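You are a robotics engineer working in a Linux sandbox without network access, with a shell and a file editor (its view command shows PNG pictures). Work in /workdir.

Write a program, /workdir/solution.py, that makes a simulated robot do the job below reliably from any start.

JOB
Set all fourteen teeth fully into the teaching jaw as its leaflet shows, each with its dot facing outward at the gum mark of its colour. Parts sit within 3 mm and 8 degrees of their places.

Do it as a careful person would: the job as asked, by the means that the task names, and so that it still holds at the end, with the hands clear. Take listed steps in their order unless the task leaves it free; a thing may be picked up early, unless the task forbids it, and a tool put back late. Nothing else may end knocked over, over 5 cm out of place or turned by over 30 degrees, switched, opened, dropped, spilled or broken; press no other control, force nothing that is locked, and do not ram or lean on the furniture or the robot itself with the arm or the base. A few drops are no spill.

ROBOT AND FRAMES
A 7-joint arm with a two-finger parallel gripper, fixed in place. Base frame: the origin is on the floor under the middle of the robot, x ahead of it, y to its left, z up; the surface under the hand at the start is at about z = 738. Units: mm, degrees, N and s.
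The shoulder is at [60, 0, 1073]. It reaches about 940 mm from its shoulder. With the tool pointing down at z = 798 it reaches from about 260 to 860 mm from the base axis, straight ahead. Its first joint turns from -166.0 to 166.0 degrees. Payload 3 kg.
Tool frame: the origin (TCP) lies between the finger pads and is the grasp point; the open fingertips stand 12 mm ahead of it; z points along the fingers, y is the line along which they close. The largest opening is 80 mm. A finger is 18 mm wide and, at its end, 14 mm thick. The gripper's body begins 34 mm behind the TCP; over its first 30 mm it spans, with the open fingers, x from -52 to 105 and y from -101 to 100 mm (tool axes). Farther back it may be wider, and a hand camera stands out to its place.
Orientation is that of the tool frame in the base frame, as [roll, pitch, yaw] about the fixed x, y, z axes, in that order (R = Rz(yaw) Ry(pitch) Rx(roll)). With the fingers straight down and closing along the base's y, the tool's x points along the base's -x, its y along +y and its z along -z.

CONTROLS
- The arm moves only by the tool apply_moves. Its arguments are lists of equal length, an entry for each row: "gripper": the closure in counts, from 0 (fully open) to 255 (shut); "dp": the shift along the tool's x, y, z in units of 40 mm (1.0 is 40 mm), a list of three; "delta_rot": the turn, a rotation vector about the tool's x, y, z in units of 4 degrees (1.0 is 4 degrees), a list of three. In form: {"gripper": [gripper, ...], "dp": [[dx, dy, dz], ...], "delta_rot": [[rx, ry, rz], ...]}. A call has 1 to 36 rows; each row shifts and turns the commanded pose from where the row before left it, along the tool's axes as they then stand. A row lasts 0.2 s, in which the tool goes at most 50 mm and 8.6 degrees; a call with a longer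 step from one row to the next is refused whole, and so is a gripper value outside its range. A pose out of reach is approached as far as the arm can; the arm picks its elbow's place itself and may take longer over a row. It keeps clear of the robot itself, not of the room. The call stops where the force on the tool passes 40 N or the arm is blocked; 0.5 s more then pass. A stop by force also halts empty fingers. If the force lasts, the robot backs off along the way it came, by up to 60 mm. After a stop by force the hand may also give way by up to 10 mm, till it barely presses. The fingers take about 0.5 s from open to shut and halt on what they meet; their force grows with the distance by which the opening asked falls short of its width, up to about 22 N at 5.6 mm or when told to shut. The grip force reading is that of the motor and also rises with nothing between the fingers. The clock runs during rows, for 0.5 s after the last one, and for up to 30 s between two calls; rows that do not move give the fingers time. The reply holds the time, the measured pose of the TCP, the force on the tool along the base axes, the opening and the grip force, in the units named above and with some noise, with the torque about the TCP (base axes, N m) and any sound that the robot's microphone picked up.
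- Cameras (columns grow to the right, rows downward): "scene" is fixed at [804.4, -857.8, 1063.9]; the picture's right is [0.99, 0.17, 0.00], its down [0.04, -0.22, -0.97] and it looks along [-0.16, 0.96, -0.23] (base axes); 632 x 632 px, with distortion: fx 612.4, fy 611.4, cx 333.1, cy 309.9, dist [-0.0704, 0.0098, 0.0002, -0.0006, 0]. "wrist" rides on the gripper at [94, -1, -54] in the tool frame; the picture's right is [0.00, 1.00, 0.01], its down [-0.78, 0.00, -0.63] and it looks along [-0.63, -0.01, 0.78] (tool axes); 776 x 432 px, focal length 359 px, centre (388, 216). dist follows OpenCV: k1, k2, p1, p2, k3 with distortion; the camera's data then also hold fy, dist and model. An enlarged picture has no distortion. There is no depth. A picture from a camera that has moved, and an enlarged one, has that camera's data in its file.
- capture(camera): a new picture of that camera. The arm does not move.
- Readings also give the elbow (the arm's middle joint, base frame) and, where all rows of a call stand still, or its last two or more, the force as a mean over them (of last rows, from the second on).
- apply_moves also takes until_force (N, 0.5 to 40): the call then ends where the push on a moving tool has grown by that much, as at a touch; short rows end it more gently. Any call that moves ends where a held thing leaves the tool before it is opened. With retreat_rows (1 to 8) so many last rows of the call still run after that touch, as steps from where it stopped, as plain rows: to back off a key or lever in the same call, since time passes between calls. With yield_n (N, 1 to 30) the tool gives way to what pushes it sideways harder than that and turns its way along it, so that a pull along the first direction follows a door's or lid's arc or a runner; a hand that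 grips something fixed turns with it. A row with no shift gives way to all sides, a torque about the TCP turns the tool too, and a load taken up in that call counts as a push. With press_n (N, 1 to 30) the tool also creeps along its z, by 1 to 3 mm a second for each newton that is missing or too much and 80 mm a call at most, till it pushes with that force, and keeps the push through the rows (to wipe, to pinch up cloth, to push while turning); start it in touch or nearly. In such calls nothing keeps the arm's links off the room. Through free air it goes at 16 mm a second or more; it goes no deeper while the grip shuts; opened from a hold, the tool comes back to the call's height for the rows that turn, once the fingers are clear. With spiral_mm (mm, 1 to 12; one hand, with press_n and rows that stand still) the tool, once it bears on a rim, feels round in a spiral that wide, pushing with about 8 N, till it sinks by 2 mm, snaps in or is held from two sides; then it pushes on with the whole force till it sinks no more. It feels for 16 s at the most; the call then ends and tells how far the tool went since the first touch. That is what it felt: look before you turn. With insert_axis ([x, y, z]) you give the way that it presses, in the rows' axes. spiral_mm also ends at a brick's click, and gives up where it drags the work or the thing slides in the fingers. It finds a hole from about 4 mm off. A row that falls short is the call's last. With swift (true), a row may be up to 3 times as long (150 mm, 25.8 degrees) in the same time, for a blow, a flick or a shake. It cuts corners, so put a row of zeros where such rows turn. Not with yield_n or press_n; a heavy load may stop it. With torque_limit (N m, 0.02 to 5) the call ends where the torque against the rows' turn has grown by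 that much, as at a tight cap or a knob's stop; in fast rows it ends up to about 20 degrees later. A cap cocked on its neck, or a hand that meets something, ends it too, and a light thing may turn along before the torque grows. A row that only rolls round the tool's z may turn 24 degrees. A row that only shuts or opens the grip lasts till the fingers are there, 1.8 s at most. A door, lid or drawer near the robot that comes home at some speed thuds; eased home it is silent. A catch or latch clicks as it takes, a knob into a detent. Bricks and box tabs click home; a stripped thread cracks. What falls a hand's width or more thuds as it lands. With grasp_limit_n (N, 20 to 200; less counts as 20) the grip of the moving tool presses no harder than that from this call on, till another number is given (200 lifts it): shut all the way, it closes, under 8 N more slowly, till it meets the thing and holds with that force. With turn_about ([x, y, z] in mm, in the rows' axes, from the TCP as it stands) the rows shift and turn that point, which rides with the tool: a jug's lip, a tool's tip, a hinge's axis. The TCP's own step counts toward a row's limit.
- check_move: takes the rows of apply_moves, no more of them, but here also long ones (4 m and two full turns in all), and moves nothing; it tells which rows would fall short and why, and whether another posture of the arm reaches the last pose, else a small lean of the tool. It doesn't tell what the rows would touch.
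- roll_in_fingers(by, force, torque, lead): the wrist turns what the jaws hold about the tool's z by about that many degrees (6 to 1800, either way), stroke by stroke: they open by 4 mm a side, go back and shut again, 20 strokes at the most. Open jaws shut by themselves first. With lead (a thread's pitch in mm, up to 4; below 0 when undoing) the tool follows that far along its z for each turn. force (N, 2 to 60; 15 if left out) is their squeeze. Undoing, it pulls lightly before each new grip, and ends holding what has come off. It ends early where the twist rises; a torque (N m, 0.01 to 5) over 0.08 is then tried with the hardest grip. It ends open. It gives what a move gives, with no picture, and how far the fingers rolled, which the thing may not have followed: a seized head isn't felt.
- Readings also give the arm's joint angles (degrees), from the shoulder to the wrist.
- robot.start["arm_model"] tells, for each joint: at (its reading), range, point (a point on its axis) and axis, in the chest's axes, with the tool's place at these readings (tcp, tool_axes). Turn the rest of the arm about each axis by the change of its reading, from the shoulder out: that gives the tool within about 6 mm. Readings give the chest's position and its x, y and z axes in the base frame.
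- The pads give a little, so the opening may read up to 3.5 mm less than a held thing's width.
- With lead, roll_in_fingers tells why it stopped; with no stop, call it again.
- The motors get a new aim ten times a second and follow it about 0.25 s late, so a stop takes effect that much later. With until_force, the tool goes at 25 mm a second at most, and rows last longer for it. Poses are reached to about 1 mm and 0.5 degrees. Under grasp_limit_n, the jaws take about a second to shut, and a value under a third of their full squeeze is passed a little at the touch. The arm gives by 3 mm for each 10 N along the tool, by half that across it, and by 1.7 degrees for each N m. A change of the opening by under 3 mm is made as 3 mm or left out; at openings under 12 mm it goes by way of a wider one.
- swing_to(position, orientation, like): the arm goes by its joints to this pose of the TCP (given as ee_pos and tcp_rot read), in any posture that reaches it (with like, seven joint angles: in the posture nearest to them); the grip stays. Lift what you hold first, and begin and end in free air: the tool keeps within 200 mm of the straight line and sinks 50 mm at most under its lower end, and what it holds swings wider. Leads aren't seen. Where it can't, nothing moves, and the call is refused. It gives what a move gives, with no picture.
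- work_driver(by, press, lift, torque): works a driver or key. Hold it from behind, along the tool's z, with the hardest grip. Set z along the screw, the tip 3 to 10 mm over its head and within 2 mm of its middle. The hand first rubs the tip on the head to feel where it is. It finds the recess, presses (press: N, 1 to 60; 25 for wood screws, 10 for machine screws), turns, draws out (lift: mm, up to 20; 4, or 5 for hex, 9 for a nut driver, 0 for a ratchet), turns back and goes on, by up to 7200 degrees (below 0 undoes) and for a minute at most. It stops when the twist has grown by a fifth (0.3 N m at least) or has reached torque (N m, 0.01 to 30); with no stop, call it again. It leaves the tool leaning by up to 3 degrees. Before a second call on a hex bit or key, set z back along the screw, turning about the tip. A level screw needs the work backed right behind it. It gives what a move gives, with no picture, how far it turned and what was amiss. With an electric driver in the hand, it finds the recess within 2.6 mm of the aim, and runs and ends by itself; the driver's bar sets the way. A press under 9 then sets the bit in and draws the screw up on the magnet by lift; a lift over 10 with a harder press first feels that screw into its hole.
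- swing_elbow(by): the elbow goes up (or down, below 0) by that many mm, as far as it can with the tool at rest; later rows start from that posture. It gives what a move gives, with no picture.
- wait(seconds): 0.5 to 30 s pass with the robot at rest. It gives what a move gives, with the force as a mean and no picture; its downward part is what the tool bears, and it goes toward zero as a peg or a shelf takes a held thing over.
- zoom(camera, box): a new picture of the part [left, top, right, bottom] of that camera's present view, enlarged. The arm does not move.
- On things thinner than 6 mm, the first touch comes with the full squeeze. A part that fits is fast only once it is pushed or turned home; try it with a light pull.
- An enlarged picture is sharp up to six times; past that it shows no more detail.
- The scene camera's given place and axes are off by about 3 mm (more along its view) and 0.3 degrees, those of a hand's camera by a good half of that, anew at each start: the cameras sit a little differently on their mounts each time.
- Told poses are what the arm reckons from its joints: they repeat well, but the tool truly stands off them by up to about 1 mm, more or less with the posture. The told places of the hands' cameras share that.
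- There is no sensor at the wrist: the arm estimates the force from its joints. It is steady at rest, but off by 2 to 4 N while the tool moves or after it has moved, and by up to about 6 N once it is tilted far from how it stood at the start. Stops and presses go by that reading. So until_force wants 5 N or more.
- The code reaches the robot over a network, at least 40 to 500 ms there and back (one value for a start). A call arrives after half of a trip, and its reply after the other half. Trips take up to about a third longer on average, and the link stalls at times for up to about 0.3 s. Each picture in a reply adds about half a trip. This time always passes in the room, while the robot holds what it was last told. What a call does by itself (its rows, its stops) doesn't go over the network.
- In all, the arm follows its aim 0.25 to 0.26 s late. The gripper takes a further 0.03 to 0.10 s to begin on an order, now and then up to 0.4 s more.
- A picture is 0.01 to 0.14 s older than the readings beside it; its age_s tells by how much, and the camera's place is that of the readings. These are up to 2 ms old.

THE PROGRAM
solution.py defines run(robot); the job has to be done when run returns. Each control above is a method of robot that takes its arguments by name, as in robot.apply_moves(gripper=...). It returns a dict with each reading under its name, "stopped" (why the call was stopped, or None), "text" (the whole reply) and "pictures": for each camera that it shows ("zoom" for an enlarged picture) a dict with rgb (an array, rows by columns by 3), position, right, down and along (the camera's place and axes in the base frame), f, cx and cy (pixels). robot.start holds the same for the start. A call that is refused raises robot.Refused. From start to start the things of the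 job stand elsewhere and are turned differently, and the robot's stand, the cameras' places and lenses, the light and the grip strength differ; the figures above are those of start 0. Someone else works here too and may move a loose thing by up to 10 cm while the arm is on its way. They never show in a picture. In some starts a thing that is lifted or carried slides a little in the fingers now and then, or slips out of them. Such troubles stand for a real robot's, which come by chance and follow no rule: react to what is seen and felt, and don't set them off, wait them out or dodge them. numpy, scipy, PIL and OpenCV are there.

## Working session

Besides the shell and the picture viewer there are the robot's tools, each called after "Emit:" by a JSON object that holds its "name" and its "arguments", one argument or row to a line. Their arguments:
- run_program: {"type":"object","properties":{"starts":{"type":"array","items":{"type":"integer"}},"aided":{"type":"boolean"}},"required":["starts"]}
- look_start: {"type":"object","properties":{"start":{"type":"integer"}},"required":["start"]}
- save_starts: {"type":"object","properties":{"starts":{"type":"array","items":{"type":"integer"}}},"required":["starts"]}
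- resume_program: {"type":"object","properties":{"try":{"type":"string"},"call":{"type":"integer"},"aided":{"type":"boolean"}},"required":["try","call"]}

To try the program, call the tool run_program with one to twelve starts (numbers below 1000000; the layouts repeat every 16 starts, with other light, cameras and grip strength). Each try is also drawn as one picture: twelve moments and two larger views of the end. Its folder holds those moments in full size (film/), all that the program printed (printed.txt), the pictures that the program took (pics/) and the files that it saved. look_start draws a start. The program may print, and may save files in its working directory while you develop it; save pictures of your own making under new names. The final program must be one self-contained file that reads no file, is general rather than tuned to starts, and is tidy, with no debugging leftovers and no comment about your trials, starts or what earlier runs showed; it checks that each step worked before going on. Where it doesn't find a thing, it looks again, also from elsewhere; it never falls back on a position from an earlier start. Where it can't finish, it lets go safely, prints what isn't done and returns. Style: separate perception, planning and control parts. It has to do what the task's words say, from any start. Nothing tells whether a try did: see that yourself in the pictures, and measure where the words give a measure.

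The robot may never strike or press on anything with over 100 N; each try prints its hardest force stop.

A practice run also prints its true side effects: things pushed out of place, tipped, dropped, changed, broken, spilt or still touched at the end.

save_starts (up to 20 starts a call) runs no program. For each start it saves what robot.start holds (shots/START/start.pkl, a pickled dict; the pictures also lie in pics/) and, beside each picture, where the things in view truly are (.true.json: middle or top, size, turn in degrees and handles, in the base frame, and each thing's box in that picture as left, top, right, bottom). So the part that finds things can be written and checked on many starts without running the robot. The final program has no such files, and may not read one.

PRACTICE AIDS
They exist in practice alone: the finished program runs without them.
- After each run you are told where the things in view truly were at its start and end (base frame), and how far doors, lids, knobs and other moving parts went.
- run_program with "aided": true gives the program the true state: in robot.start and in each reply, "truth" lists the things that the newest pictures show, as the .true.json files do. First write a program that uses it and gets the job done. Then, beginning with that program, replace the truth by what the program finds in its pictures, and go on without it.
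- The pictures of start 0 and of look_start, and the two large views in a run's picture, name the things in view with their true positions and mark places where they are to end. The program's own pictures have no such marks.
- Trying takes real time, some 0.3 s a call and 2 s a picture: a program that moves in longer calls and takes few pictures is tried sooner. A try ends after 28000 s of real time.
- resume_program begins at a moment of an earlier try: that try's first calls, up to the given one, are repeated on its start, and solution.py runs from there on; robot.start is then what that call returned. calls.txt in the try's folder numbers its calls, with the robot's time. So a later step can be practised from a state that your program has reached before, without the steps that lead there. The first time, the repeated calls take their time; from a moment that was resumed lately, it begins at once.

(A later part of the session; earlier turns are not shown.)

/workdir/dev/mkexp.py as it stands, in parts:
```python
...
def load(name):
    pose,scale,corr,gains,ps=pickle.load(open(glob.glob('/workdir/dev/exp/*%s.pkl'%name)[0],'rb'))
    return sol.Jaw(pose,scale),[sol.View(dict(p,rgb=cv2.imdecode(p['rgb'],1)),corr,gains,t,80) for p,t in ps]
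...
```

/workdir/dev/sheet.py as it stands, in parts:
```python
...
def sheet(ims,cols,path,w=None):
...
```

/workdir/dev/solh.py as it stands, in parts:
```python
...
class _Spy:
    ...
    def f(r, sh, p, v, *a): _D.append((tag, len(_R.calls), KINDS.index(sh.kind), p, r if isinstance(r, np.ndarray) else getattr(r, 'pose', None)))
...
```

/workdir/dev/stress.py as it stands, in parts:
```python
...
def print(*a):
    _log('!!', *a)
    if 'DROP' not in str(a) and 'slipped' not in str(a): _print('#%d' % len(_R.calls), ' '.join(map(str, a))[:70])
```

Emit:
{"name": "run_program", "arguments": {
  "starts": [6000,6001,6002,6003,6004,6005,6006,6007,6008,6009,6010,6011]
}}

```text
start 6000: the program ran to its end; ended at 1010 s after 579 calls; force stops 0; side effects: none; picture: runs/024_start6000/film.png
truly, at the start (base frame, mm): teaching jaw middle [522.0, 150.0, 754.0], turned -134.0 degrees; small incisor tooth middle [289.0, 320.0, 745.0], turned -79.0 degrees; small incisor tooth middle [749.0, 81.0, 761.0], turned -168.0 degrees; large incisor tooth middle [861.0, -24.0, 761.0], turned -11.0 degrees; large incisor tooth middle [259.0, 347.0, 746.0], turned -18.0 degrees; canine tooth middle [390.0, 195.0, 763.0], turned 27.0 degrees; canine tooth middle [651.0, -148.0, 763.0], turned 73.0 degrees; small premolar tooth middle [647.0, 40.0, 760.0], turned -51.0 degrees; small premolar tooth middle [541.0, 323.0, 760.0], turned 29.0 degrees; large premolar tooth middle [295.0, 454.0, 759.0], turned 43.0 degrees; large premolar tooth middle [592.0, -37.0, 759.0], turned 49.0 degrees; large molar tooth middle [295.0, 289.0, 759.0], turned 156.0 degrees; large molar tooth middle [754.0, -275.0, 759.0], turned -87.0 degrees; small molar tooth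 middle [795.0, -211.0, 758.0], turned -96.0 degrees; small molar tooth middle [425.0, 448.0, 758.0], turned 105.0 degrees
truly, at the end (base frame, mm): teaching jaw middle [522.0, 150.0, 754.0], turned -134.0 degrees; small incisor tooth middle [469.0, 188.0, 778.0], turned -121.0 degrees; small incisor tooth middle [481.0, 201.0, 778.0], turned -146.0 degrees; large incisor tooth middle [498.0, 207.0, 778.0], turned -169.0 degrees; large incisor tooth middle [464.0, 172.0, 778.0], turned -99.0 degrees; canine tooth middle [463.0, 151.0, 780.0], turned -83.0 degrees; canine tooth middle [518.0, 208.0, 780.0], turned 176.0 degrees; small premolar tooth middle [468.0, 130.0, 777.0], turned -73.0 degrees; small premolar tooth middle [539.0, 205.0, 777.0], turned 164.0 degrees; large premolar tooth middle [560.0, 197.0, 777.0], turned 157.0 degrees; large premolar tooth middle [476.0, 110.0, 777.0], turned -66.0 degrees; large molar tooth middle [489.0, 85.0, 776.0], turned -57.0 degrees; large molar tooth middle [586.0, 184.0, 776.0], turned 149.0 degrees; small molar tooth middle [508.0, 59.0, 775.0], turned -50.0 degrees; small molar tooth middle [612.0, 166.0, 775.0], turned 142.0 degrees; tooth rack middle [403.0, 349.0, 747.0], turned -41.0 degrees
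All fourteen teeth are home.

start 6001: the program ran to its end; ended at 2005 s after 1058 calls; force stops 0; side effects: none; picture: runs/024_start6001/film.png
truly, at the start (base frame, mm): teaching jaw middle [550.0, 336.0, 754.0], turned -45.0 degrees; small incisor tooth middle [320.0, 380.0, 761.0], turned -20.0 degrees; small incisor tooth middle [877.0, 257.0, 761.0], turned 54.0 degrees; large incisor tooth middle [603.0, 146.0, 762.0], turned -175.0 degrees; large incisor tooth middle [288.0, 432.0, 762.0], turned 92.0 degrees; canine tooth middle [310.0, 546.0, 769.0], turned 100.0 degrees; canine tooth middle [783.0, 247.0, 769.0], turned 67.0 degrees; small premolar tooth middle [705.0, 118.0, 760.0], turned 107.0 degrees; small premolar tooth middle [825.0, 221.0, 766.0], turned -106.0 degrees; large premolar tooth middle [288.0, 687.0, 760.0], turned -108.0 degrees; large premolar tooth middle [427.0, 505.0, 766.0], turned 172.0 degrees; large molar tooth middle [252.0, 649.0, 759.0], turned 111.0 degrees; large molar tooth middle [797.0, 298.0, 759.0], turned 135.0 degrees; small molar tooth middle [699.0, 276.0, 764.0], turned 144.0 degrees; small molar tooth middle [164.0, 512.0, 758.0], turned -142.0 degrees
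truly, at the end (base frame, mm): teaching jaw middle [550.0, 336.0, 754.0], turned -45.0 degrees; small incisor tooth middle [496.0, 295.0, 779.0], turned -58.0 degrees; small incisor tooth middle [509.0, 283.0, 779.0], turned -36.0 degrees; large incisor tooth middle [526.0, 276.0, 779.0], turned -11.0 degrees; large incisor tooth middle [490.0, 313.0, 779.0], turned -80.0 degrees; canine tooth middle [547.0, 276.0, 781.0], turned 3.0 degrees; canine tooth middle [916.0, 277.0, 748.0], turned -121.0 degrees; small premolar tooth middle [568.0, 280.0, 778.0], turned 16.0 degrees; small premolar tooth middle [494.0, 355.0, 778.0], turned -107.0 degrees; large premolar tooth middle [590.0, 287.0, 777.0], turned 24.0 degrees; large premolar tooth middle [502.0, 377.0, 777.0], turned -114.0 degrees; large molar tooth middle [516.0, 403.0, 777.0], turned -122.0 degrees; large molar tooth middle [616.0, 301.0, 777.0], turned 31.0 degrees; small molar tooth middle [643.0, 320.0, 776.0], turned 39.0 degrees; small molar tooth middle [535.0, 430.0, 776.0], turned -129.0 degrees; tooth rack middle [766.0, 200.0, 747.0], turned -33.0 degrees
Setback: a canine has slipped out of the fingers.
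There is no way to take the canine.
There is no way to take the canine.
There is no way to take the canine.
There is no way to take the canine.
Setback: a small molar is not where it was.
There is no way to take the canine.
There is no way to take the canine.
There is no way to take the canine.
There is no way to take the canine.
There is no way to take the canine.
There is no way to take the canine.
Not done; not in the jaw: canine.

start 6002: the program ran to its end; ended at 858 s after 514 calls; force stops 0; side effects: none; picture: runs/024_start6002/film.png
truly, at the start (base frame, mm): teaching jaw middle [293.0, 471.0, 763.0], turned -6.0 degrees; small incisor tooth middle [64.0, 644.0, 770.0], turned -13.0 degrees; small incisor tooth middle [703.0, 379.0, 770.0], turned 65.0 degrees; large incisor tooth middle [550.0, 587.0, 770.0], turned 136.0 degrees; large incisor tooth middle [-39.0, 452.0, 755.0], turned 7.0 degrees; canine tooth middle [34.0, 382.0, 772.0], turned 149.0 degrees; canine tooth middle [449.0, 451.0, 772.0], turned 164.0 degrees; small premolar tooth middle [545.0, 324.0, 769.0], turned 3.0 degrees; small premolar tooth middle [12.0, 642.0, 769.0], turned 45.0 degrees; large premolar tooth middle [27.0, 432.0, 768.0], turned -153.0 degrees; large premolar tooth middle [425.0, 363.0, 768.0], turned -62.0 degrees; large molar tooth middle [-103.0, 399.0, 767.0], turned -84.0 degrees; large molar tooth middle [601.0, 399.0, 767.0], turned 81.0 degrees; small molar tooth middle [451.0, 562.0, 767.0], turned -166.0 degrees; small molar tooth middle [83.0, 400.0, 767.0], turned 69.0 degrees
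truly, at the end (base frame, mm): teaching jaw middle [293.0, 471.0, 763.0], turned -6.0 degrees; small incisor tooth middle [277.0, 404.0, 788.0], turned -19.0 degrees; small incisor tooth middle [295.0, 402.0, 788.0], turned 6.0 degrees; large incisor tooth middle [261.0, 414.0, 788.0], turned -42.0 degrees; large incisor tooth middle [313.0, 408.0, 788.0], turned 28.0 degrees; canine tooth middle [247.0, 430.0, 790.0], turned -54.0 degrees; canine tooth middle [330.0, 421.0, 790.0], turned 44.0 degrees; small premolar tooth middle [345.0, 438.0, 787.0], turned 55.0 degrees; small premolar tooth middle [236.0, 450.0, 787.0], turned -67.0 degrees; large premolar tooth middle [229.0, 473.0, 786.0], turned -75.0 degrees; large premolar tooth middle [357.0, 459.0, 786.0], turned 63.0 degrees; large molar tooth middle [223.0, 502.0, 786.0], turned -82.0 degrees; large molar tooth middle [369.0, 487.0, 786.0], turned 71.0 degrees; small molar tooth middle [379.0, 520.0, 785.0], turned 77.0 degrees; small molar tooth middle [221.0, 537.0, 785.0], turned -89.0 degrees; tooth rack middle [25.0, 535.0, 755.0], turned -7.0 degrees
All fourteen teeth are home.

start 6003: the program ran to its end; ended at 1318 s after 662 calls; force stops 0; side effects: none; picture: runs/024_start6003/film.png
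truly, at the start (base frame, mm): teaching jaw middle [475.0, 362.0, 751.0], turned -37.0 degrees; small incisor tooth middle [314.0, 648.0, 758.0], turned 28.0 degrees; small incisor tooth middle [324.0, 530.0, 765.0], turned -40.0 degrees; large incisor tooth middle [570.0, 232.0, 765.0], turned -7.0 degrees; large incisor tooth middle [702.0, 145.0, 765.0], turned -86.0 degrees; canine tooth middle [309.0, 452.0, 767.0], turned -64.0 degrees; canine tooth middle [689.0, 307.0, 761.0], turned 16.0 degrees; small premolar tooth middle [608.0, 58.0, 757.0], turned -56.0 degrees; small premolar tooth middle [281.0, 592.0, 764.0], turned 4.0 degrees; large premolar tooth middle [313.0, 399.0, 743.0], turned -107.0 degrees; large premolar tooth middle [822.0, 41.0, 757.0], turned -45.0 degrees; large molar tooth middle [231.0, 400.0, 756.0], turned 104.0 degrees; large molar tooth middle [826.0, 114.0, 756.0], turned 57.0 degrees; small molar tooth middle [703.0, 56.0, 761.0], turned -147.0 degrees; small molar tooth middle [122.0, 534.0, 755.0], turned -167.0 degrees
truly, at the end (base frame, mm): teaching jaw middle [475.0, 362.0, 751.0], turned -37.0 degrees; small incisor tooth middle [438.0, 297.0, 778.0], turned -24.0 degrees; small incisor tooth middle [422.0, 309.0, 778.0], turned -48.0 degrees; large incisor tooth middle [458.0, 293.0, 778.0], turned 0.0 degrees; large incisor tooth middle [412.0, 327.0, 778.0], turned -72.0 degrees; canine tooth middle [408.0, 350.0, 781.0], turned -87.0 degrees; canine tooth middle [481.0, 295.0, 781.0], turned 13.0 degrees; small premolar tooth middle [504.0, 304.0, 777.0], turned 24.0 degrees; small premolar tooth middle [410.0, 375.0, 777.0], turned -99.0 degrees; large premolar tooth middle [415.0, 400.0, 776.0], turned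 -105.0 degrees; large premolar tooth middle [527.0, 316.0, 776.0], turned 32.0 degrees; large molar tooth middle [553.0, 335.0, 775.0], turned 39.0 degrees; large molar tooth middle [426.0, 431.0, 775.0], turned -113.0 degrees; small molar tooth middle [580.0, 361.0, 775.0], turned 47.0 degrees; small molar tooth middle [443.0, 464.0, 775.0], turned -121.0 degrees; tooth rack middle [664.0, 163.0, 742.0], turned -50.0 degrees
Setback: a large premolar has slipped out of the fingers.
Setback: a large premolar has slipped out of the fingers.
Setback: a small molar has slipped out of the fingers.
All fourteen teeth are home.

start 6004: the program ran to its end; ended at 749 s after 466 calls; force stops 1, the hardest at 40 N; side effects: none; picture: runs/024_start6004/film.png
truly, at the start (base frame, mm): teaching jaw middle [526.0, 317.0, 765.0], turned -32.0 degrees; small incisor tooth middle [199.0, 590.0, 773.0], turned 179.0 degrees; small incisor tooth middle [235.0, 555.0, 779.0], turned 165.0 degrees; large incisor tooth middle [224.0, 515.0, 779.0], turned 78.0 degrees; large incisor tooth middle [662.0, 109.0, 779.0], turned -93.0 degrees; canine tooth middle [631.0, 133.0, 781.0], turned 79.0 degrees; canine tooth middle [438.0, 499.0, 781.0], turned -39.0 degrees; small premolar tooth middle [592.0, 105.0, 772.0], turned 6.0 degrees; small premolar tooth middle [240.0, 423.0, 772.0], turned -121.0 degrees; large premolar tooth middle [325.0, 361.0, 771.0], turned 0.0 degrees; large premolar tooth middle [713.0, 254.0, 771.0], turned 3.0 degrees; large molar tooth middle [172.0, 526.0, 770.0], turned -164.0 degrees; large molar tooth middle [687.0, -2.0, 770.0], turned 27.0 degrees; small molar tooth middle [399.0, 521.0, 776.0], turned -140.0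 degrees; small molar tooth middle [761.0, 14.0, 776.0], turned -165.0 degrees; tooth rack middle [329.0, 506.0, 757.0], turned 143.0 degrees
truly, at the end (base frame, mm): teaching jaw middle [488.0, 263.0, 765.0], turned -31.0 degrees; small incisor tooth middle [443.0, 206.0, 792.0], turned -44.0 degrees; small incisor tooth middle [459.0, 197.0, 792.0], turned -19.0 degrees; large incisor tooth middle [432.0, 223.0, 792.0], turned -66.0 degrees; large incisor tooth middle [478.0, 194.0, 792.0], turned 3.0 degrees; canine tooth middle [501.0, 199.0, 794.0], turned 20.0 degrees; canine tooth middle [426.0, 245.0, 794.0], turned -82.0 degrees; small premolar tooth middle [522.0, 209.0, 791.0], turned 30.0 degrees; small premolar tooth middle [425.0, 268.0, 791.0], turned -94.0 degrees; large premolar tooth middle [428.0, 293.0, 790.0], turned -100.0 degrees; large premolar tooth middle [543.0, 223.0, 790.0], turned 37.0 degrees; large molar tooth middle [435.0, 324.0, 789.0], turned -107.0 degrees; large molar tooth middle [567.0, 244.0, 789.0], turned 45.0 degrees; small molar tooth middle [448.0, 357.0, 788.0], turned -115.0 degrees; small molar tooth middle [590.0, 270.0, 788.0], turned 52.0 degrees; tooth rack middle [329.0, 506.0, 757.0], turned 143.0 degrees
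All fourteen teeth are home.

start 6005: the program ran to its end; ended at 960 s after 534 calls; force stops 0; side effects: none; picture: runs/024_start6005/film.png
truly, at the start (base frame, mm): teaching jaw middle [394.0, 523.0, 764.0], turned -48.0 degrees; small incisor tooth middle [96.0, 738.0, 776.0], turned -164.0 degrees; small incisor tooth middle [496.0, 226.0, 770.0], turned 122.0 degrees; large incisor tooth middle [711.0, 247.0, 771.0], turned -79.0 degrees; large incisor tooth middle [163.0, 756.0, 776.0], turned -133.0 degrees; canine tooth middle [325.0, 654.0, 773.0], turned -152.0 degrees; canine tooth middle [576.0, 452.0, 773.0], turned -7.0 degrees; small premolar tooth middle [469.0, 285.0, 769.0], turned -167.0 degrees; small premolar tooth middle [365.0, 698.0, 769.0], turned -13.0 degrees; large premolar tooth middle [113.0, 586.0, 769.0], turned 107.0 degrees; large premolar tooth middle [713.0, 321.0, 769.0], turned 90.0 degrees; large molar tooth middle [239.0, 832.0, 768.0], turned -132.0 degrees; large molar tooth middle [598.0, 401.0, 768.0], turned 29.0 degrees; small molar tooth middle [611.0, 140.0, 767.0], turned 136.0 degrees; small molar tooth middle [46.0, 730.0, 767.0], turned -6.0 degrees; tooth rack middle [182.0, 731.0, 756.0], turned -44.0 degrees
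truly, at the end (base frame, mm): teaching jaw middle [394.0, 523.0, 764.0], turned -48.0 degrees; small incisor tooth middle [340.0, 486.0, 787.0], turned -60.0 degrees; small incisor tooth middle [351.0, 473.0, 787.0], turned -36.0 degrees; large incisor tooth middle [368.0, 466.0, 788.0], turned -17.0 degrees; large incisor tooth middle [335.0, 503.0, 788.0], turned -81.0 degrees; canine tooth middle [335.0, 524.0, 790.0], turned -99.0 degrees; canine tooth middle [388.0, 464.0, 790.0], turned 3.0 degrees; small premolar tooth middle [409.0, 467.0, 787.0], turned 12.0 degrees; small premolar tooth middle [341.0, 544.0, 787.0], turned -111.0 degrees; large premolar tooth middle [350.0, 565.0, 786.0], turned -119.0 degrees; large premolar tooth middle [431.0, 473.0, 786.0], turned 20.0 degrees; large molar tooth middle [364.0, 589.0, 785.0], turned -125.0 degrees; large molar tooth middle [457.0, 485.0, 785.0], turned 28.0 degrees; small molar tooth middle [484.0, 502.0, 784.0], turned 34.0 degrees; small molar tooth middle [385.0, 615.0, 784.0], turned -132.0 degrees; tooth rack middle [556.0, 317.0, 756.0], turned 131.0 degrees
Setback: a small molar has been moved.
All fourteen teeth are home.

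start 6006: the program ran to its end; ended at 978 s after 565 calls; force stops 0; side effects: none; picture: runs/024_start6006/film.png
truly, at the start (base frame, mm): teaching jaw middle [584.0, 356.0, 749.0], turned -44.0 degrees; small incisor tooth middle [515.0, 573.0, 756.0], turned -52.0 degrees; small incisor tooth middle [595.0, 173.0, 756.0], turned -79.0 degrees; large incisor tooth middle [923.0, 65.0, 757.0], turned -59.0 degrees; large incisor tooth middle [453.0, 587.0, 757.0], turned -175.0 degrees; canine tooth middle [230.0, 589.0, 759.0], turned -165.0 degrees; canine tooth middle [580.0, 119.0, 759.0], turned -24.0 degrees; small premolar tooth middle [719.0, 256.0, 762.0], turned 97.0 degrees; small premolar tooth middle [430.0, 469.0, 762.0], turned -175.0 degrees; large premolar tooth middle [393.0, 532.0, 761.0], turned -12.0 degrees; large premolar tooth middle [769.0, 106.0, 761.0], turned -64.0 degrees; large molar tooth middle [364.0, 652.0, 760.0], turned -175.0 degrees; large molar tooth middle [791.0, -3.0, 754.0], turned -51.0 degrees; small molar tooth middle [651.0, 90.0, 753.0], turned 58.0 degrees; small molar tooth middle [402.0, 691.0, 753.0], turned 33.0 degrees; tooth rack middle [386.0, 542.0, 741.0], turned -53.0 degrees
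truly, at the end (base frame, mm): teaching jaw middle [584.0, 356.0, 749.0], turned -44.0 degrees; small incisor tooth middle [528.0, 311.0, 775.0], turned -56.0 degrees; small incisor tooth middle [541.0, 298.0, 775.0], turned -32.0 degrees; large incisor tooth middle [561.0, 291.0, 776.0], turned -9.0 degrees; large incisor tooth middle [520.0, 329.0, 776.0], turned -77.0 degrees; canine tooth middle [519.0, 352.0, 778.0], turned -93.0 degrees; canine tooth middle [583.0, 291.0, 778.0], turned 7.0 degrees; small premolar tooth middle [606.0, 296.0, 775.0], turned 18.0 degrees; small premolar tooth middle [523.0, 376.0, 775.0], turned -105.0 degrees; large premolar tooth middle [531.0, 399.0, 774.0], turned -113.0 degrees; large premolar tooth middle [630.0, 305.0, 774.0], turned 26.0 degrees; large molar tooth middle [546.0, 428.0, 773.0], turned -121.0 degrees; large molar tooth middle [657.0, 321.0, 773.0], turned 32.0 degrees; small molar tooth middle [686.0, 342.0, 772.0], turned 40.0 degrees; small molar tooth middle [566.0, 458.0, 772.0], turned -128.0 degrees; tooth rack middle [754.0, 163.0, 741.0], turned -43.0 degrees
Setback: a small incisor is not where it was.
No small incisor is in sight.
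All fourteen teeth are home.

start 6007: the program ran to its end; ended at 1043 s after 618 calls; force stops 0; side effects: none; picture: runs/024_start6007/film.png
truly, at the start (base frame, mm): teaching jaw middle [566.0, 286.0, 748.0], turned -35.0 degrees; small incisor tooth middle [386.0, 562.0, 756.0], turned 126.0 degrees; small incisor tooth middle [811.0, 297.0, 756.0], turned 54.0 degrees; large incisor tooth middle [759.0, 130.0, 762.0], turned -60.0 degrees; large incisor tooth middle [438.0, 542.0, 756.0], turned -29.0 degrees; canine tooth middle [402.0, 357.0, 758.0], turned -85.0 degrees; canine tooth middle [660.0, 84.0, 758.0], turned -121.0 degrees; small premolar tooth middle [824.0, 172.0, 761.0], turned 2.0 degrees; small premolar tooth middle [359.0, 598.0, 755.0], turned -42.0 degrees; large premolar tooth middle [450.0, 485.0, 760.0], turned 141.0 degrees; large premolar tooth middle [610.0, 62.0, 754.0], turned 2.0 degrees; large molar tooth middle [152.0, 448.0, 753.0], turned 48.0 degrees; large molar tooth middle [727.0, -12.0, 753.0], turned 167.0 degrees; small molar tooth middle [931.0, 55.0, 752.0], turned 13.0 degrees; small molar tooth middle [415.0, 425.0, 759.0], turned 178.0 degrees; tooth rack middle [330.0, 484.0, 740.0], turned -30.0 degrees
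truly, at the end (base frame, mm): teaching jaw middle [566.0, 286.0, 748.0], turned -35.0 degrees; small incisor tooth middle [517.0, 232.0, 775.0], turned -47.0 degrees; small incisor tooth middle [532.0, 221.0, 775.0], turned -21.0 degrees; large incisor tooth middle [552.0, 217.0, 775.0], turned -1.0 degrees; large incisor tooth middle [506.0, 250.0, 775.0], turned -69.0 degrees; canine tooth middle [501.0, 272.0, 777.0], turned -85.0 degrees; canine tooth middle [575.0, 221.0, 777.0], turned 16.0 degrees; small premolar tooth middle [597.0, 229.0, 774.0], turned 26.0 degrees; small premolar tooth middle [502.0, 296.0, 774.0], turned -98.0 degrees; large premolar tooth middle [506.0, 321.0, 773.0], turned -103.0 degrees; large premolar tooth middle [619.0, 242.0, 773.0], turned 33.0 degrees; large molar tooth middle [516.0, 351.0, 772.0], turned -111.0 degrees; large molar tooth middle [644.0, 262.0, 772.0], turned 40.0 degrees; small molar tooth middle [670.0, 288.0, 772.0], turned 48.0 degrees; small molar tooth middle [532.0, 385.0, 772.0], turned -118.0 degrees; tooth rack middle [773.0, 138.0, 740.0], turned -33.0 degrees
Setback: a large incisor has slipped out of the fingers.
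Setback: a small molar is not where it was.
All fourteen teeth are home.

start 6008: the program ran to its end; ended at 1124 s after 638 calls; force stops 0; side effects: none; picture: runs/024_start6008/film.png
truly, at the start (base frame, mm): teaching jaw middle [546.0, 258.0, 761.0], turned -36.0 degrees; small incisor tooth middle [378.0, 397.0, 774.0], turned -95.0 degrees; small incisor tooth middle [696.0, 213.0, 768.0], turned 108.0 degrees; large incisor tooth middle [862.0, 70.0, 769.0], turned 166.0 degrees; large incisor tooth middle [308.0, 588.0, 769.0], turned 64.0 degrees; canine tooth middle [232.0, 538.0, 771.0], turned -150.0 degrees; canine tooth middle [829.0, -13.0, 771.0], turned -129.0 degrees; small premolar tooth middle [637.0, 41.0, 768.0], turned 120.0 degrees; small premolar tooth middle [373.0, 335.0, 768.0], turned 140.0 degrees; large premolar tooth middle [508.0, 512.0, 767.0], turned 19.0 degrees; large premolar tooth middle [725.0, 119.0, 773.0], turned 32.0 degrees; large molar tooth middle [441.0, 591.0, 766.0], turned 135.0 degrees; large molar tooth middle [581.0, 85.0, 766.0], turned -163.0 degrees; small molar tooth middle [683.0, -16.0, 765.0], turned -54.0 degrees; small molar tooth middle [508.0, 440.0, 765.0], turned 137.0 degrees
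truly, at the end (base frame, mm): teaching jaw middle [546.0, 258.0, 761.0], turned -36.0 degrees; small incisor tooth middle [499.0, 209.0, 786.0], turned -49.0 degrees; small incisor tooth middle [514.0, 199.0, 786.0], turned -23.0 degrees; large incisor tooth middle [532.0, 195.0, 787.0], turned -1.0 degrees; large incisor tooth middle [491.0, 226.0, 787.0], turned -70.0 degrees; canine tooth middle [487.0, 246.0, 789.0], turned -89.0 degrees; canine tooth middle [553.0, 197.0, 789.0], turned 16.0 degrees; small premolar tooth middle [574.0, 205.0, 785.0], turned 25.0 degrees; small premolar tooth middle [488.0, 268.0, 785.0], turned -98.0 degrees; large premolar tooth middle [594.0, 216.0, 785.0], turned 32.0 degrees; large premolar tooth middle [492.0, 291.0, 785.0], turned -105.0 degrees; large molar tooth middle [502.0, 319.0, 784.0], turned -113.0 degrees; large molar tooth middle [618.0, 234.0, 784.0], turned 41.0 degrees; small molar tooth middle [642.0, 257.0, 783.0], turned 48.0 degrees; small molar tooth middle [517.0, 350.0, 783.0], turned -119.0 degrees; tooth rack middle [374.0, 468.0, 754.0], turned -39.0 degrees
Setback: a small molar is not where it was.
Setback: a small molar has been moved.
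Setback: a small molar is not where it was.
All fourteen teeth are home.

start 6009: the program ran to its end; ended at 989 s after 566 calls; force stops 0; side effects: none; picture: runs/024_start6009/film.png
truly, at the start (base frame, mm): teaching jaw middle [554.0, 239.0, 757.0], turned -48.0 degrees; small incisor tooth middle [332.0, 595.0, 764.0], turned 94.0 degrees; small incisor tooth middle [763.0, 97.0, 764.0], turned -78.0 degrees; large incisor tooth middle [666.0, 60.0, 771.0], turned 94.0 degrees; large incisor tooth middle [487.0, 451.0, 765.0], turned 114.0 degrees; canine tooth middle [270.0, 488.0, 773.0], turned -147.0 degrees; canine tooth middle [751.0, 17.0, 773.0], turned -90.0 degrees; small premolar tooth middle [821.0, 72.0, 763.0], turned -23.0 degrees; small premolar tooth middle [428.0, 534.0, 763.0], turned 23.0 degrees; large premolar tooth middle [195.0, 434.0, 762.0], turned -95.0 degrees; large premolar tooth middle [692.0, -124.0, 762.0], turned 128.0 degrees; large molar tooth middle [298.0, 306.0, 761.0], turned -101.0 degrees; large molar tooth middle [635.0, -35.0, 761.0], turned -71.0 degrees; small molar tooth middle [745.0, 140.0, 761.0], turned -137.0 degrees; small molar tooth middle [411.0, 368.0, 767.0], turned 144.0 degrees; tooth rack middle [367.0, 435.0, 748.0], turned -46.0 degrees
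truly, at the end (base frame, mm): teaching jaw middle [554.0, 239.0, 757.0], turned -48.0 degrees; small incisor tooth middle [493.0, 197.0, 783.0], turned -59.0 degrees; small incisor tooth middle [507.0, 183.0, 783.0], turned -34.0 degrees; large incisor tooth middle [526.0, 175.0, 784.0], turned -14.0 degrees; large incisor tooth middle [487.0, 216.0, 784.0], turned -84.0 degrees; canine tooth middle [488.0, 239.0, 786.0], turned -98.0 degrees; canine tooth middle [548.0, 173.0, 786.0], turned 3.0 degrees; small premolar tooth middle [494.0, 263.0, 783.0], turned -106.0 degrees; small premolar tooth middle [572.0, 176.0, 783.0], turned 13.0 degrees; large premolar tooth middle [504.0, 286.0, 782.0], turned -116.0 degrees; large premolar tooth middle [596.0, 184.0, 782.0], turned 21.0 degrees; large molar tooth middle [520.0, 313.0, 781.0], turned -124.0 degrees; large molar tooth middle [625.0, 197.0, 781.0], turned 29.0 degrees; small molar tooth middle [656.0, 217.0, 780.0], turned 36.0 degrees; small molar tooth middle [543.0, 343.0, 780.0], turned -131.0 degrees; tooth rack middle [367.0, 435.0, 748.0], turned -46.0 degrees
Setback: a small premolar has slipped out of the fingers.
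All fourteen teeth are home.

start 6010: the program ran to its end; ended at 1091 s after 525 calls; force stops 0; side effects: none; picture: runs/024_start6010/film.png
truly, at the start (base frame, mm): teaching jaw middle [594.0, 179.0, 765.0], turned -53.0 degrees; small incisor tooth middle [415.0, 326.0, 773.0], turned -153.0 degrees; small incisor tooth middle [841.0, 46.0, 773.0], turned -177.0 degrees; large incisor tooth middle [941.0, -65.0, 756.0], turned -115.0 degrees; large incisor tooth middle [490.0, 295.0, 773.0], turned 179.0 degrees; canine tooth middle [321.0, 383.0, 775.0], turned -50.0 degrees; canine tooth middle [827.0, -216.0, 775.0], turned -47.0 degrees; small premolar tooth middle [648.0, -52.0, 772.0], turned -154.0 degrees; small premolar tooth middle [467.0, 382.0, 778.0], turned 90.0 degrees; large premolar tooth middle [516.0, 417.0, 778.0], turned 65.0 degrees; large premolar tooth middle [626.0, -30.0, 757.0], turned 152.0 degrees; large molar tooth middle [319.0, 310.0, 770.0], turned -16.0 degrees; large molar tooth middle [773.0, -196.0, 770.0], turned -35.0 degrees; small molar tooth middle [730.0, 108.0, 770.0], turned -13.0 degrees; small molar tooth middle [366.0, 435.0, 776.0], turned -134.0 degrees
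truly, at the end (base frame, mm): teaching jaw middle [594.0, 179.0, 765.0], turned -53.0 degrees; small incisor tooth middle [529.0, 143.0, 792.0], turned -67.0 degrees; small incisor tooth middle [541.0, 127.0, 792.0], turned -42.0 degrees; large incisor tooth middle [559.0, 117.0, 793.0], turned -18.0 degrees; large incisor tooth middle [525.0, 162.0, 793.0], turned -87.0 degrees; canine tooth middle [527.0, 185.0, 795.0], turned -102.0 degrees; canine tooth middle [582.0, 113.0, 795.0], turned -3.0 degrees; small premolar tooth middle [606.0, 115.0, 791.0], turned 9.0 degrees; small premolar tooth middle [535.0, 208.0, 791.0], turned -114.0 degrees; large premolar tooth middle [630.0, 120.0, 791.0], turned 16.0 degrees; large premolar tooth middle [547.0, 230.0, 791.0], turned -123.0 degrees; large molar tooth middle [566.0, 257.0, 790.0], turned -129.0 degrees; large molar tooth middle [661.0, 131.0, 790.0], turned 24.0 degrees; small molar tooth middle [694.0, 148.0, 789.0], turned 30.0 degrees; small molar tooth middle [592.0, 283.0, 789.0], turned -136.0 degrees; tooth rack middle [784.0, -25.0, 757.0], turned -39.0 degrees
All fourteen teeth are home.

start 6011: the program ran to its end; ended at 808 s after 486 calls; force stops 0; side effects: none; picture: runs/024_start6011/film.png
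truly, at the start (base frame, mm): teaching jaw middle [525.0, 171.0, 762.0], turned -40.0 degrees; small incisor tooth middle [319.0, 307.0, 768.0], turned -43.0 degrees; small incisor tooth middle [365.0, 436.0, 774.0], turned -65.0 degrees; large incisor tooth middle [578.0, -118.0, 769.0], turned 101.0 degrees; large incisor tooth middle [771.0, -119.0, 775.0], turned 49.0 degrees; canine tooth middle [191.0, 334.0, 771.0], turned -172.0 degrees; canine tooth middle [771.0, -144.0, 777.0], turned -171.0 degrees; small premolar tooth middle [496.0, -49.0, 768.0], turned -44.0 degrees; small premolar tooth middle [357.0, 250.0, 768.0], turned -28.0 degrees; large premolar tooth middle [324.0, 371.0, 767.0], turned -79.0 degrees; large premolar tooth middle [776.0, -243.0, 767.0], turned -158.0 degrees; large molar tooth middle [384.0, 486.0, 772.0], turned 142.0 degrees; large molar tooth middle [651.0, 45.0, 766.0], turned 92.0 degrees; small molar tooth middle [739.0, 73.0, 765.0], turned -30.0 degrees; small molar tooth middle [293.0, 505.0, 765.0], turned 32.0 degrees; tooth rack middle [709.0, -71.0, 754.0], turned -50.0 degrees
truly, at the end (base frame, mm): teaching jaw middle [525.0, 171.0, 762.0], turned -40.0 degrees; small incisor tooth middle [475.0, 126.0, 786.0], turned -53.0 degrees; small incisor tooth middle [488.0, 114.0, 786.0], turned -30.0 degrees; large incisor tooth middle [506.0, 109.0, 787.0], turned -5.0 degrees; large incisor tooth middle [467.0, 143.0, 787.0], turned -74.0 degrees; canine tooth middle [464.0, 164.0, 789.0], turned -91.0 degrees; canine tooth middle [527.0, 110.0, 789.0], turned 9.0 degrees; small premolar tooth middle [549.0, 116.0, 786.0], turned 20.0 degrees; small premolar tooth middle [467.0, 186.0, 786.0], turned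 -102.0 degrees; large premolar tooth middle [473.0, 208.0, 785.0], turned -108.0 degrees; large premolar tooth middle [570.0, 126.0, 785.0], turned 30.0 degrees; large molar tooth middle [485.0, 235.0, 784.0], turned -116.0 degrees; large molar tooth middle [594.0, 142.0, 784.0], turned 36.0 degrees; small molar tooth middle [621.0, 163.0, 783.0], turned 42.0 degrees; small molar tooth middle [502.0, 265.0, 783.0], turned -123.0 degrees; tooth rack middle [401.0, 397.0, 754.0], turned -47.0 degrees
All fourteen teeth are home.
```

```bash
cd /workdir; ls runs/024_start6001 runs/024_start6001/film; ls runs/024_start6001/pics | wc -l; grep -n -i "stop\|force" runs/024_start6004/calls.txt | cut -c1-220 | grep -v until_force | head; sed -n 1,5p runs/024_start6004/calls.txt | cut -c1-300
```

```text
runs/024_start6001:
calls.txt
film
film.png
pics
printed.txt
solution.py

runs/024_start6001/film:
00_0s.png
01_53s.png
02_110s.png
03_181s.png
04_286s.png
05_460s.png
06_712s.png
07_929s.png
08_1160s.png
09_1358s.png
10_1674s.png
11_2005s.png
574
1 2.6 s apply_moves
2 2.7 s zoom
3 3.7 s zoom
4 6.4 s apply_moves
5 7.5 s swing_to
```

View /workdir/runs/024_start6001/film.png

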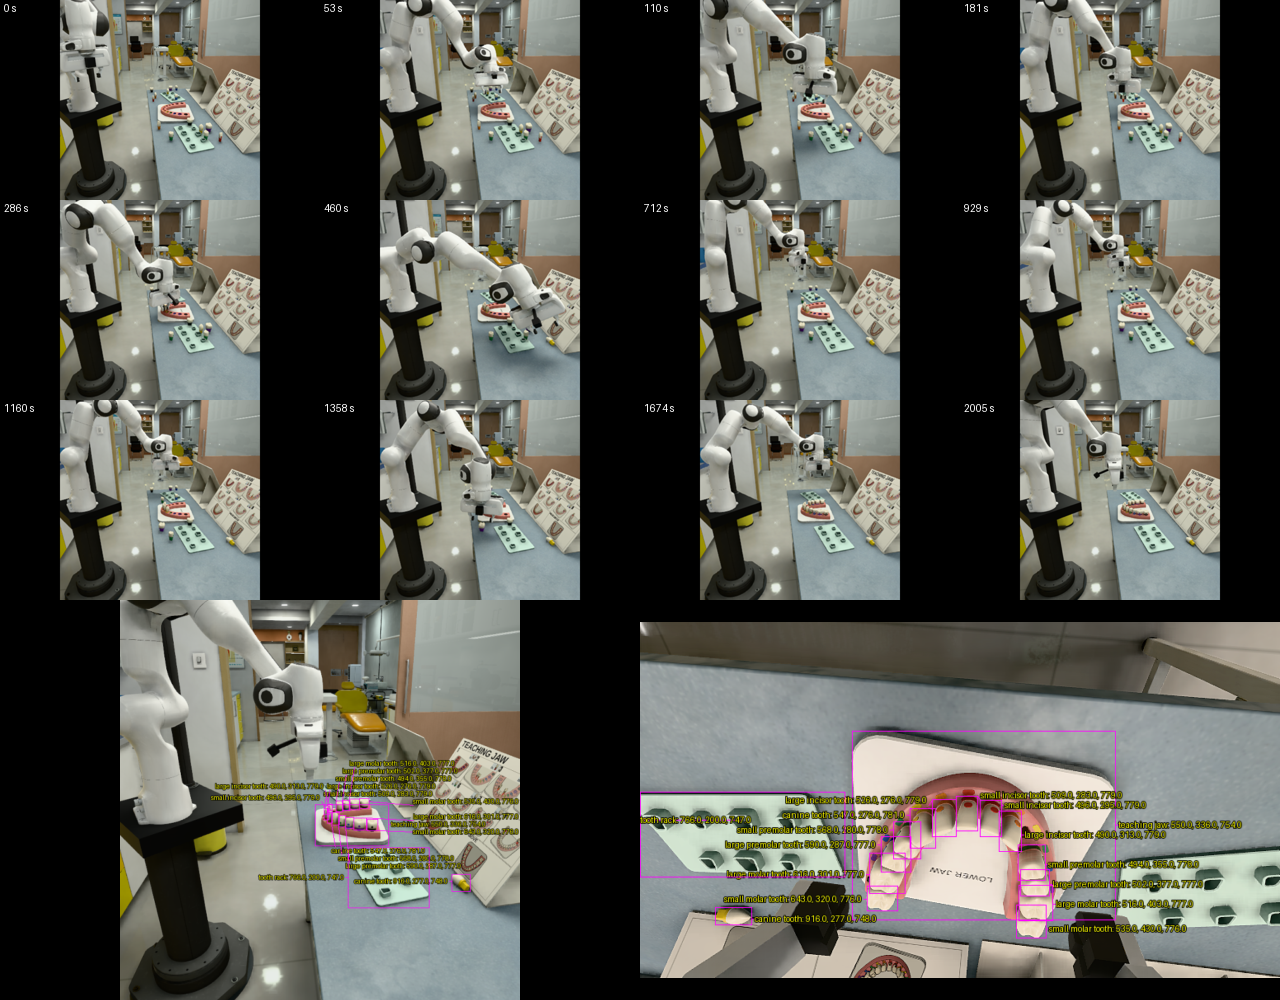

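View /workdir/runs/024_start6004/film.png

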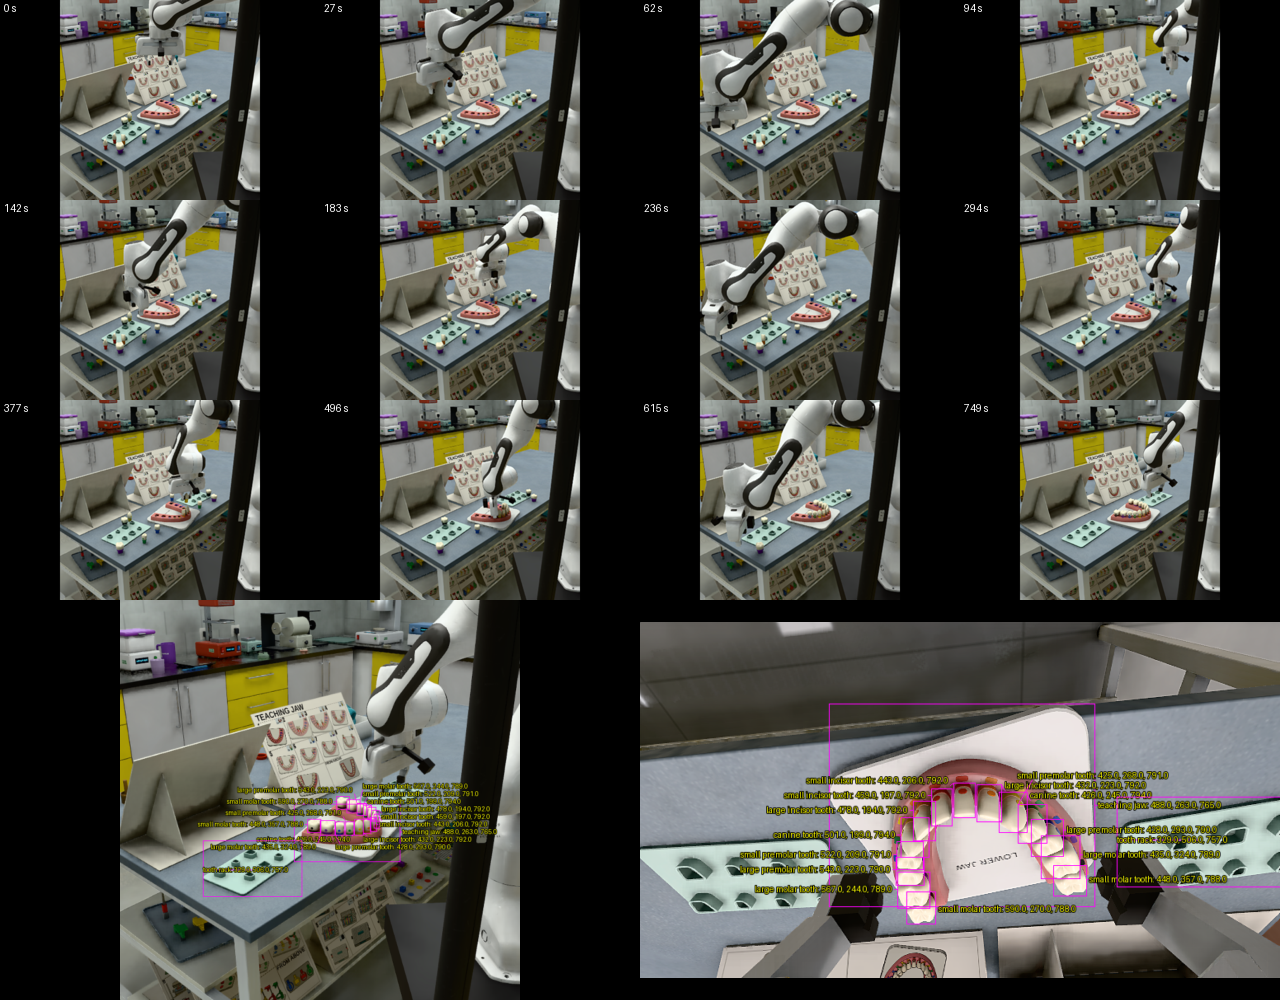

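```bash
cd /workdir && awk '$2>285 && $2<385' runs/024_start6004/calls.txt | tr '\n' ';' | sed 's/apply_moves/m/g; s/ s / /g'; echo; ls runs/024_start6004/pics | sed -n 1,8p; ls runs/024_start6004/pics | wc -l; cat runs/024_start6004/pics/$(ls runs/024_start6004/pics | grep json | sed -n 60p) | tr -d ' \n' | cut -c1-600; cat dev/rec.py; cat dev/sheet.py
```

```text
166 285.5 check_move;167 285.6 check_move;168 288.0 m;169 288.0 zoom;170 289.7 m;171 292.4 m;172 293.9 m;173 294.1 check_move;174 298.3 m;175 298.3 zoom;176 298.8 zoom;177 300.0 m;178 302.4 m;179 305.4 m;180 306.8 m;181 309.0 m;182 309.0 zoom;183 309.2 check_move;184 314.0 m;185 315.0 swing_to;186 316.3 swing_to;187 317.5 swing_to;188 317.6 zoom;189 317.8 check_move;190 321.1 m;191 321.2 zoom;192 321.8 check_move;193 322.0 check_move;194 324.4 m;195 324.4 zoom;196 326.0 m;197 328.6 m;198 330.2 m;199 330.4 check_move;200 338.0 m;201 338.0 zoom;202 338.4 zoom;203 339.6 m;204 342.1 m;205 345.2 m;206 347.2 m;207 349.2 m;208 349.2 zoom;209 349.5 check_move;210 357.7 m;211 358.4 m;212 358.5 zoom;213 358.7 check_move;214 362.1 m;215 362.1 zoom;216 362.8 check_move;217 362.9 check_move;218 367.5 m;219 367.6 zoom;220 369.2 m;221 372.1 m;222 373.6 m;223 373.8 check_move;224 377.3 m;225 377.4 zoom;226 377.9 zoom;227 379.1 m;228 381.5 m;229 384.7 m;
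000_scene.json
000_scene.png
000_wrist.json
000_wrist.png
002_zoom.json
002_zoom.png
003_zoom.json
003_zoom.png
242
{"position":[620.8,48.9,885.9],"right":[-0.9581,0.2862,0.0144],"down":[0.2359,0.7592,0.6066],"along":[0.1626,0.5845,-0.7949],"f":813.0,"cx":329.7,"cy":205.5,"age_s":0.045}
"""Rec('009_start4'): recorded run; .view(n) is the View of call number n (1-based)."""
import sys,pickle,re,glob; sys.path.insert(0,'/workdir/dev')
import numpy as np, cv2, sol
from sheet import sheet
np.set_printoptions(precision=1,suppress=True,linewidth=170)
def toolpose(r): return sol.make_pose(r['ee_pos'],sol.Rotation.from_euler('xyz',r['tcp_rot'],degrees=True).as_matrix())
def nums(t): return np.array(t.split(),float)
class Rec:
    def __init__(s,name):
        s.dir=sorted(glob.glob('/workdir/runs/*'+name))[-1]; s.start,s.calls=pickle.load(open(s.dir+'/calls.pkl','rb')); s.log=open(s.dir+'/log.txt').read()
        m=re.findall(r'calibrate n\d+ jaw \[(.*?)\] yaw (\S+) s(\S+) table \S+ corr \[(.*?)\] \[(.*?)\]',s.log)
        s.corr=np.eye(4); s.gains=np.ones(3)
        if m: m=m[-1]; s.jaw=sol.Jaw(sol.make_pose(nums(m[0]),sol.turn(sol.UP*float(m[1]))),float(m[2])); s.corr=sol.make_pose(nums(m[3]),sol.turn(nums(m[4])))
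        m=re.findall(r'white_gains \[(.*?)\]',s.log)
        if m: s.gains=nums(m[-1])
        s.pics=[i+1 for i,c in enumerate(s.calls) if c[0]=='zoom']
    def reading(s,n): return next(c[2] for c in s.calls[:n][::-1] if isinstance(c[2],dict) and 'ee_pos' in c[2])
    def view(s,n):
        p=dict(s.calls[n-1][2]['pictures']['zoom']); p['rgb']=cv2.imdecode(p['rgb'],1); r=s.reading(n)
        return sol.View(p,s.corr,s.gains,toolpose(r),r['finger_gap'])
    def truth(s,n,name=''): return [t for t in s.calls[n-1][2].get('truth',[]) if name in t['name']]
    def table(s): return sol.Table([s.view(n) for n in s.pics[:1]+s.pics[2:11]],s.jaw)
def img(v): return v.rgb.clip(0,255).astype(np.uint8)
def draw(im,v,shape,pose,col=(0,255,0)):
    l=sol.outline(shape,pose,v,0.5)
    for p in v.project(sol.apply(pose,l.points)): cv2.circle(im,(int(p[0]*8),int(p[1]*8)),6,col,-1,cv2.LINE_AA,3)
    return im
def mask(im,m,col=(255,0,255)):
    im[cv2.morphologyEx(m,cv2.MORPH_GRADIENT,np.ones((2,2)))>0]=col; return im
if __name__=='__main__':
    r=Rec(sys.argv[1]); ns=[int(a) for a in sys.argv[2:]]; c=min(len(ns),2 if len(ns)<=4 else 3)
    sheet([img(r.view(min(p for p in r.pics if p>=n))) for n in ns],c,'/workdir/pics/a.png',min(776,1200//c))
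import numpy as np, cv2
def sheet(ims,cols,path,w=None):
    if w: ims=[cv2.resize(i,(w,int(round(i.shape[0]*w/i.shape[1]))),interpolation=cv2.INTER_AREA) for i in ims]
    H=max(i.shape[0] for i in ims); W=max(i.shape[1] for i in ims); rows=-(-len(ims)//cols)
    o=np.zeros((H*rows,W*cols,3),np.uint8)
    for k,i in enumerate(ims):
        if i.ndim==2: i=np.dstack([i]*3)
        o[k//cols*H:k//cols*H+i.shape[0],k%cols*W:k%cols*W+i.shape[1]]=i
    cv2.imwrite(path,o[...,::-1])
```

```bash
cd /workdir && cat > dev/pp.py <<'E'
"""pp.py RUN n.. : contact sheet of a final-build run's own pictures"""
import sys,glob,json; sys.path.insert(0,'/workdir/dev')
import cv2,numpy as np; from sheet import sheet
d=sorted(glob.glob('/workdir/runs/*'+sys.argv[1]))[-1]
fs={int(f.split('/')[-1].split('_')[0]):f for f in glob.glob(d+'/pics/*zoom.png')}
ims=[]
for n in map(int,sys.argv[2:]):
    n=min(k for k in fs if k>=n); im=cv2.imread(fs[n])[...,::-1].copy(); cv2.putText(im,str(n),(5,30),0,1,(255,255,0),2); ims.append(im)
    j=json.load(open(fs[n][:-3]+'json')); print(n,j['position'],j['along'])
c=min(len(ims),2 if len(ims)<=4 else 3); sheet(ims,c,'/workdir/pics/a.png',min(776,1200//c))
E
python dev/pp.py 024_start6004 176 195 201 202 208 212 215 219 226; awk '$1>229' runs/024_start6004/calls.txt | tr '\n' ';' | sed 's/apply_moves/m/g; s/check_move/c/g; s/zoom/Z/g; s/swing_to/s/g; s/ s / /g' | cut -c1-2500; python - <<'E'
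import cv2,glob,sys; sys.path.insert(0,'/workdir/dev'); from sheet import sheet
fs=sorted(glob.glob('/workdir/runs/024_start6004/film/*.png')); print(fs, cv2.imread(fs[0]).shape)
sheet([cv2.imread(f)[...,::-1][230:460,120:520] for f in fs],3,'/workdir/pics/b.png')
E
```

```text
176 [383.4, 255.9, 920.6] [0.3407, -0.3959, -0.8527]
197 [661.8, 18.7, 873.2] [0.087, 0.6756, -0.7321]
204 [568.1, 202.1, 903.0] [-0.6874, 0.0168, -0.7261]
204 [568.1, 202.1, 903.0] [-0.6874, 0.0168, -0.7261]
211 [567.1, 203.8, 947.1] [-0.6795, 0.0226, -0.7333]
218 [375.3, 489.6, 921.5] [-0.5871, 0.143, -0.7968]
218 [375.3, 489.6, 921.5] [-0.5871, 0.143, -0.7968]
221 [250.8, 363.1, 920.4] [-0.0562, 0.6072, -0.7925]
232 [394.4, 290.2, 922.9] [0.1647, -0.4905, -0.8558]
230 386.2 m;231 388.4 m;232 388.5 Z;233 388.7 c;234 392.4 m;235 393.6 s;236 394.9 s;237 395.0 Z;238 395.2 c;239 398.7 m;240 398.8 Z;241 399.5 c;242 399.6 c;243 401.7 m;244 401.8 Z;245 403.4 m;246 406.3 m;247 407.9 m;248 407.9 c;249 411.5 m;250 411.6 Z;251 412.1 Z;252 413.3 m;253 415.7 m;254 418.9 m;255 420.8 m;256 423.0 m;257 423.1 Z;258 423.3 c;259 427.2 m;260 427.3 Z;261 427.5 c;262 430.6 m;263 430.7 Z;264 431.3 c;265 431.4 c;266 433.6 m;267 433.6 Z;268 435.2 m;269 437.9 m;270 439.4 m;271 439.5 c;272 442.1 m;273 442.1 Z;274 442.6 Z;275 443.8 m;276 446.2 m;277 449.6 m;278 451.6 m;279 453.6 m;280 453.6 Z;281 453.8 c;282 459.4 m;283 460.3 s;284 461.5 s;285 462.9 s;286 462.9 Z;287 463.2 c;288 471.0 m;289 472.3 m;290 473.6 s;291 474.9 s;292 474.9 Z;293 475.6 c;294 475.8 c;295 479.2 m;296 479.2 Z;297 480.9 m;298 483.5 m;299 485.1 m;300 485.2 c;301 488.8 m;302 488.8 Z;303 489.2 Z;304 490.4 m;305 492.8 m;306 496.2 m;307 497.8 m;308 499.7 m;309 499.8 Z;310 500.0 c;311 502.6 m;312 502.6 Z;313 502.8 c;314 506.1 m;315 506.2 Z;316 506.8 c;317 507.0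 c;318 509.1 m;319 509.2 Z;320 510.8 m;321 513.4 m;322 514.9 m;323 515.1 c;324 521.5 m;325 521.5 Z;326 521.9 Z;327 523.1 m;328 525.6 m;329 528.5 m;330 529.9 m;331 531.9 m;332 531.9 Z;333 532.1 c;334 536.3 m;335 536.4 Z;336 536.5 c;337 540.5 m;338 540.6 Z;339 541.2 c;340 541.4 c;341 547.7 m;342 547.8 Z;343 549.4 m;344 552.0 m;345 553.5 m;346 553.6 c;347 556.8 m;348 556.8 Z;349 557.3 Z;350 558.5 m;351 560.9 m;352 564.1 m;353 565.6 m;354 567.6 m;355 567.7 Z;356 567.9 c;357 572.7 m;358 572.7 Z;359 572.9 c;360 576.1 m;361 576.1 Z;362 576.8 c;363 577.0 c;364 582.8 m;365 582.8 Z;366 584.4 m;367 587.0 m;368 588.5 m;369 588.6 c;370 592.6 m;371 592.6 Z;372 593.2 Z;373 594.4 m;374 596.9 m;375 600.0 m;376 601.8 m;377 603.8 m;378 603.8 Z;379 604.1 c;380 612.1 m;381 615.4 m;382 615.5 Z;383 615.7 c;384 619.0 m;385 619.1 Z;386 619.8 c;387 619.9 c;388 626.9 m;389 627.0 Z;390 628.6 m;391 631.1 m;392 632.7 m;393 632.8 c;394 637.2 m;395 637.2 Z;396 637.7 Z;397 638.9 m;398 641.4 m;399 644.7 m;400 646.5 m;401 648.5 m;402 648.5 Z;403 648.8 c;404 653.7 m;405 654.7 s;406 656.0 s;407 657.1 s;408 657.2 Z;409 657.4 c;410 660.7 m;411 660.8 Z;412 661.4 c;413 661.5 c;414 663.6 m;415 663.7 Z;416 665.3 m;417 667.7 m;418 669.3 m;419 669.4 c;420 672.4 m;421 672.4 Z;422 673.0 Z;423 674.2 m;424 676.6 m;425 680.0 m;426 681.9 m;427 683.9 m;428 684.0 Z;429 684.2 c;430 691.8 m;431 691.8 Z;432 692.0 c;433 695.4 m;434 695.4 Z;435 696.2 c;436 696.4 c;437 703.6 m;438 
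['/workdir/runs/024_start6004/film/00_0s.png', '/workdir/runs/024_start6004/film/01_27s.png', '/workdir/runs/024_start6004/film/02_62s.png', '/workdir/runs/024_start6004/film/03_94s.png', '/workdir/runs/024_start6004/film/04_142s.png', '/workdir/runs/024_start6004/film/05_183s.png', '/workdir/runs/024_start6004/film/06_236s.png', '/workdir/runs/024_start6004/film/07_294s.png', '/workdir/runs/024_start6004/film/08_377s.png', '/workdir/runs/024_start6004/film/09_496s.png', '/workdir/runs/024_start6004/film/10_615s.png', '/workdir/runs/024_start6004/film/11_749s.png'] (400, 640, 3)
```

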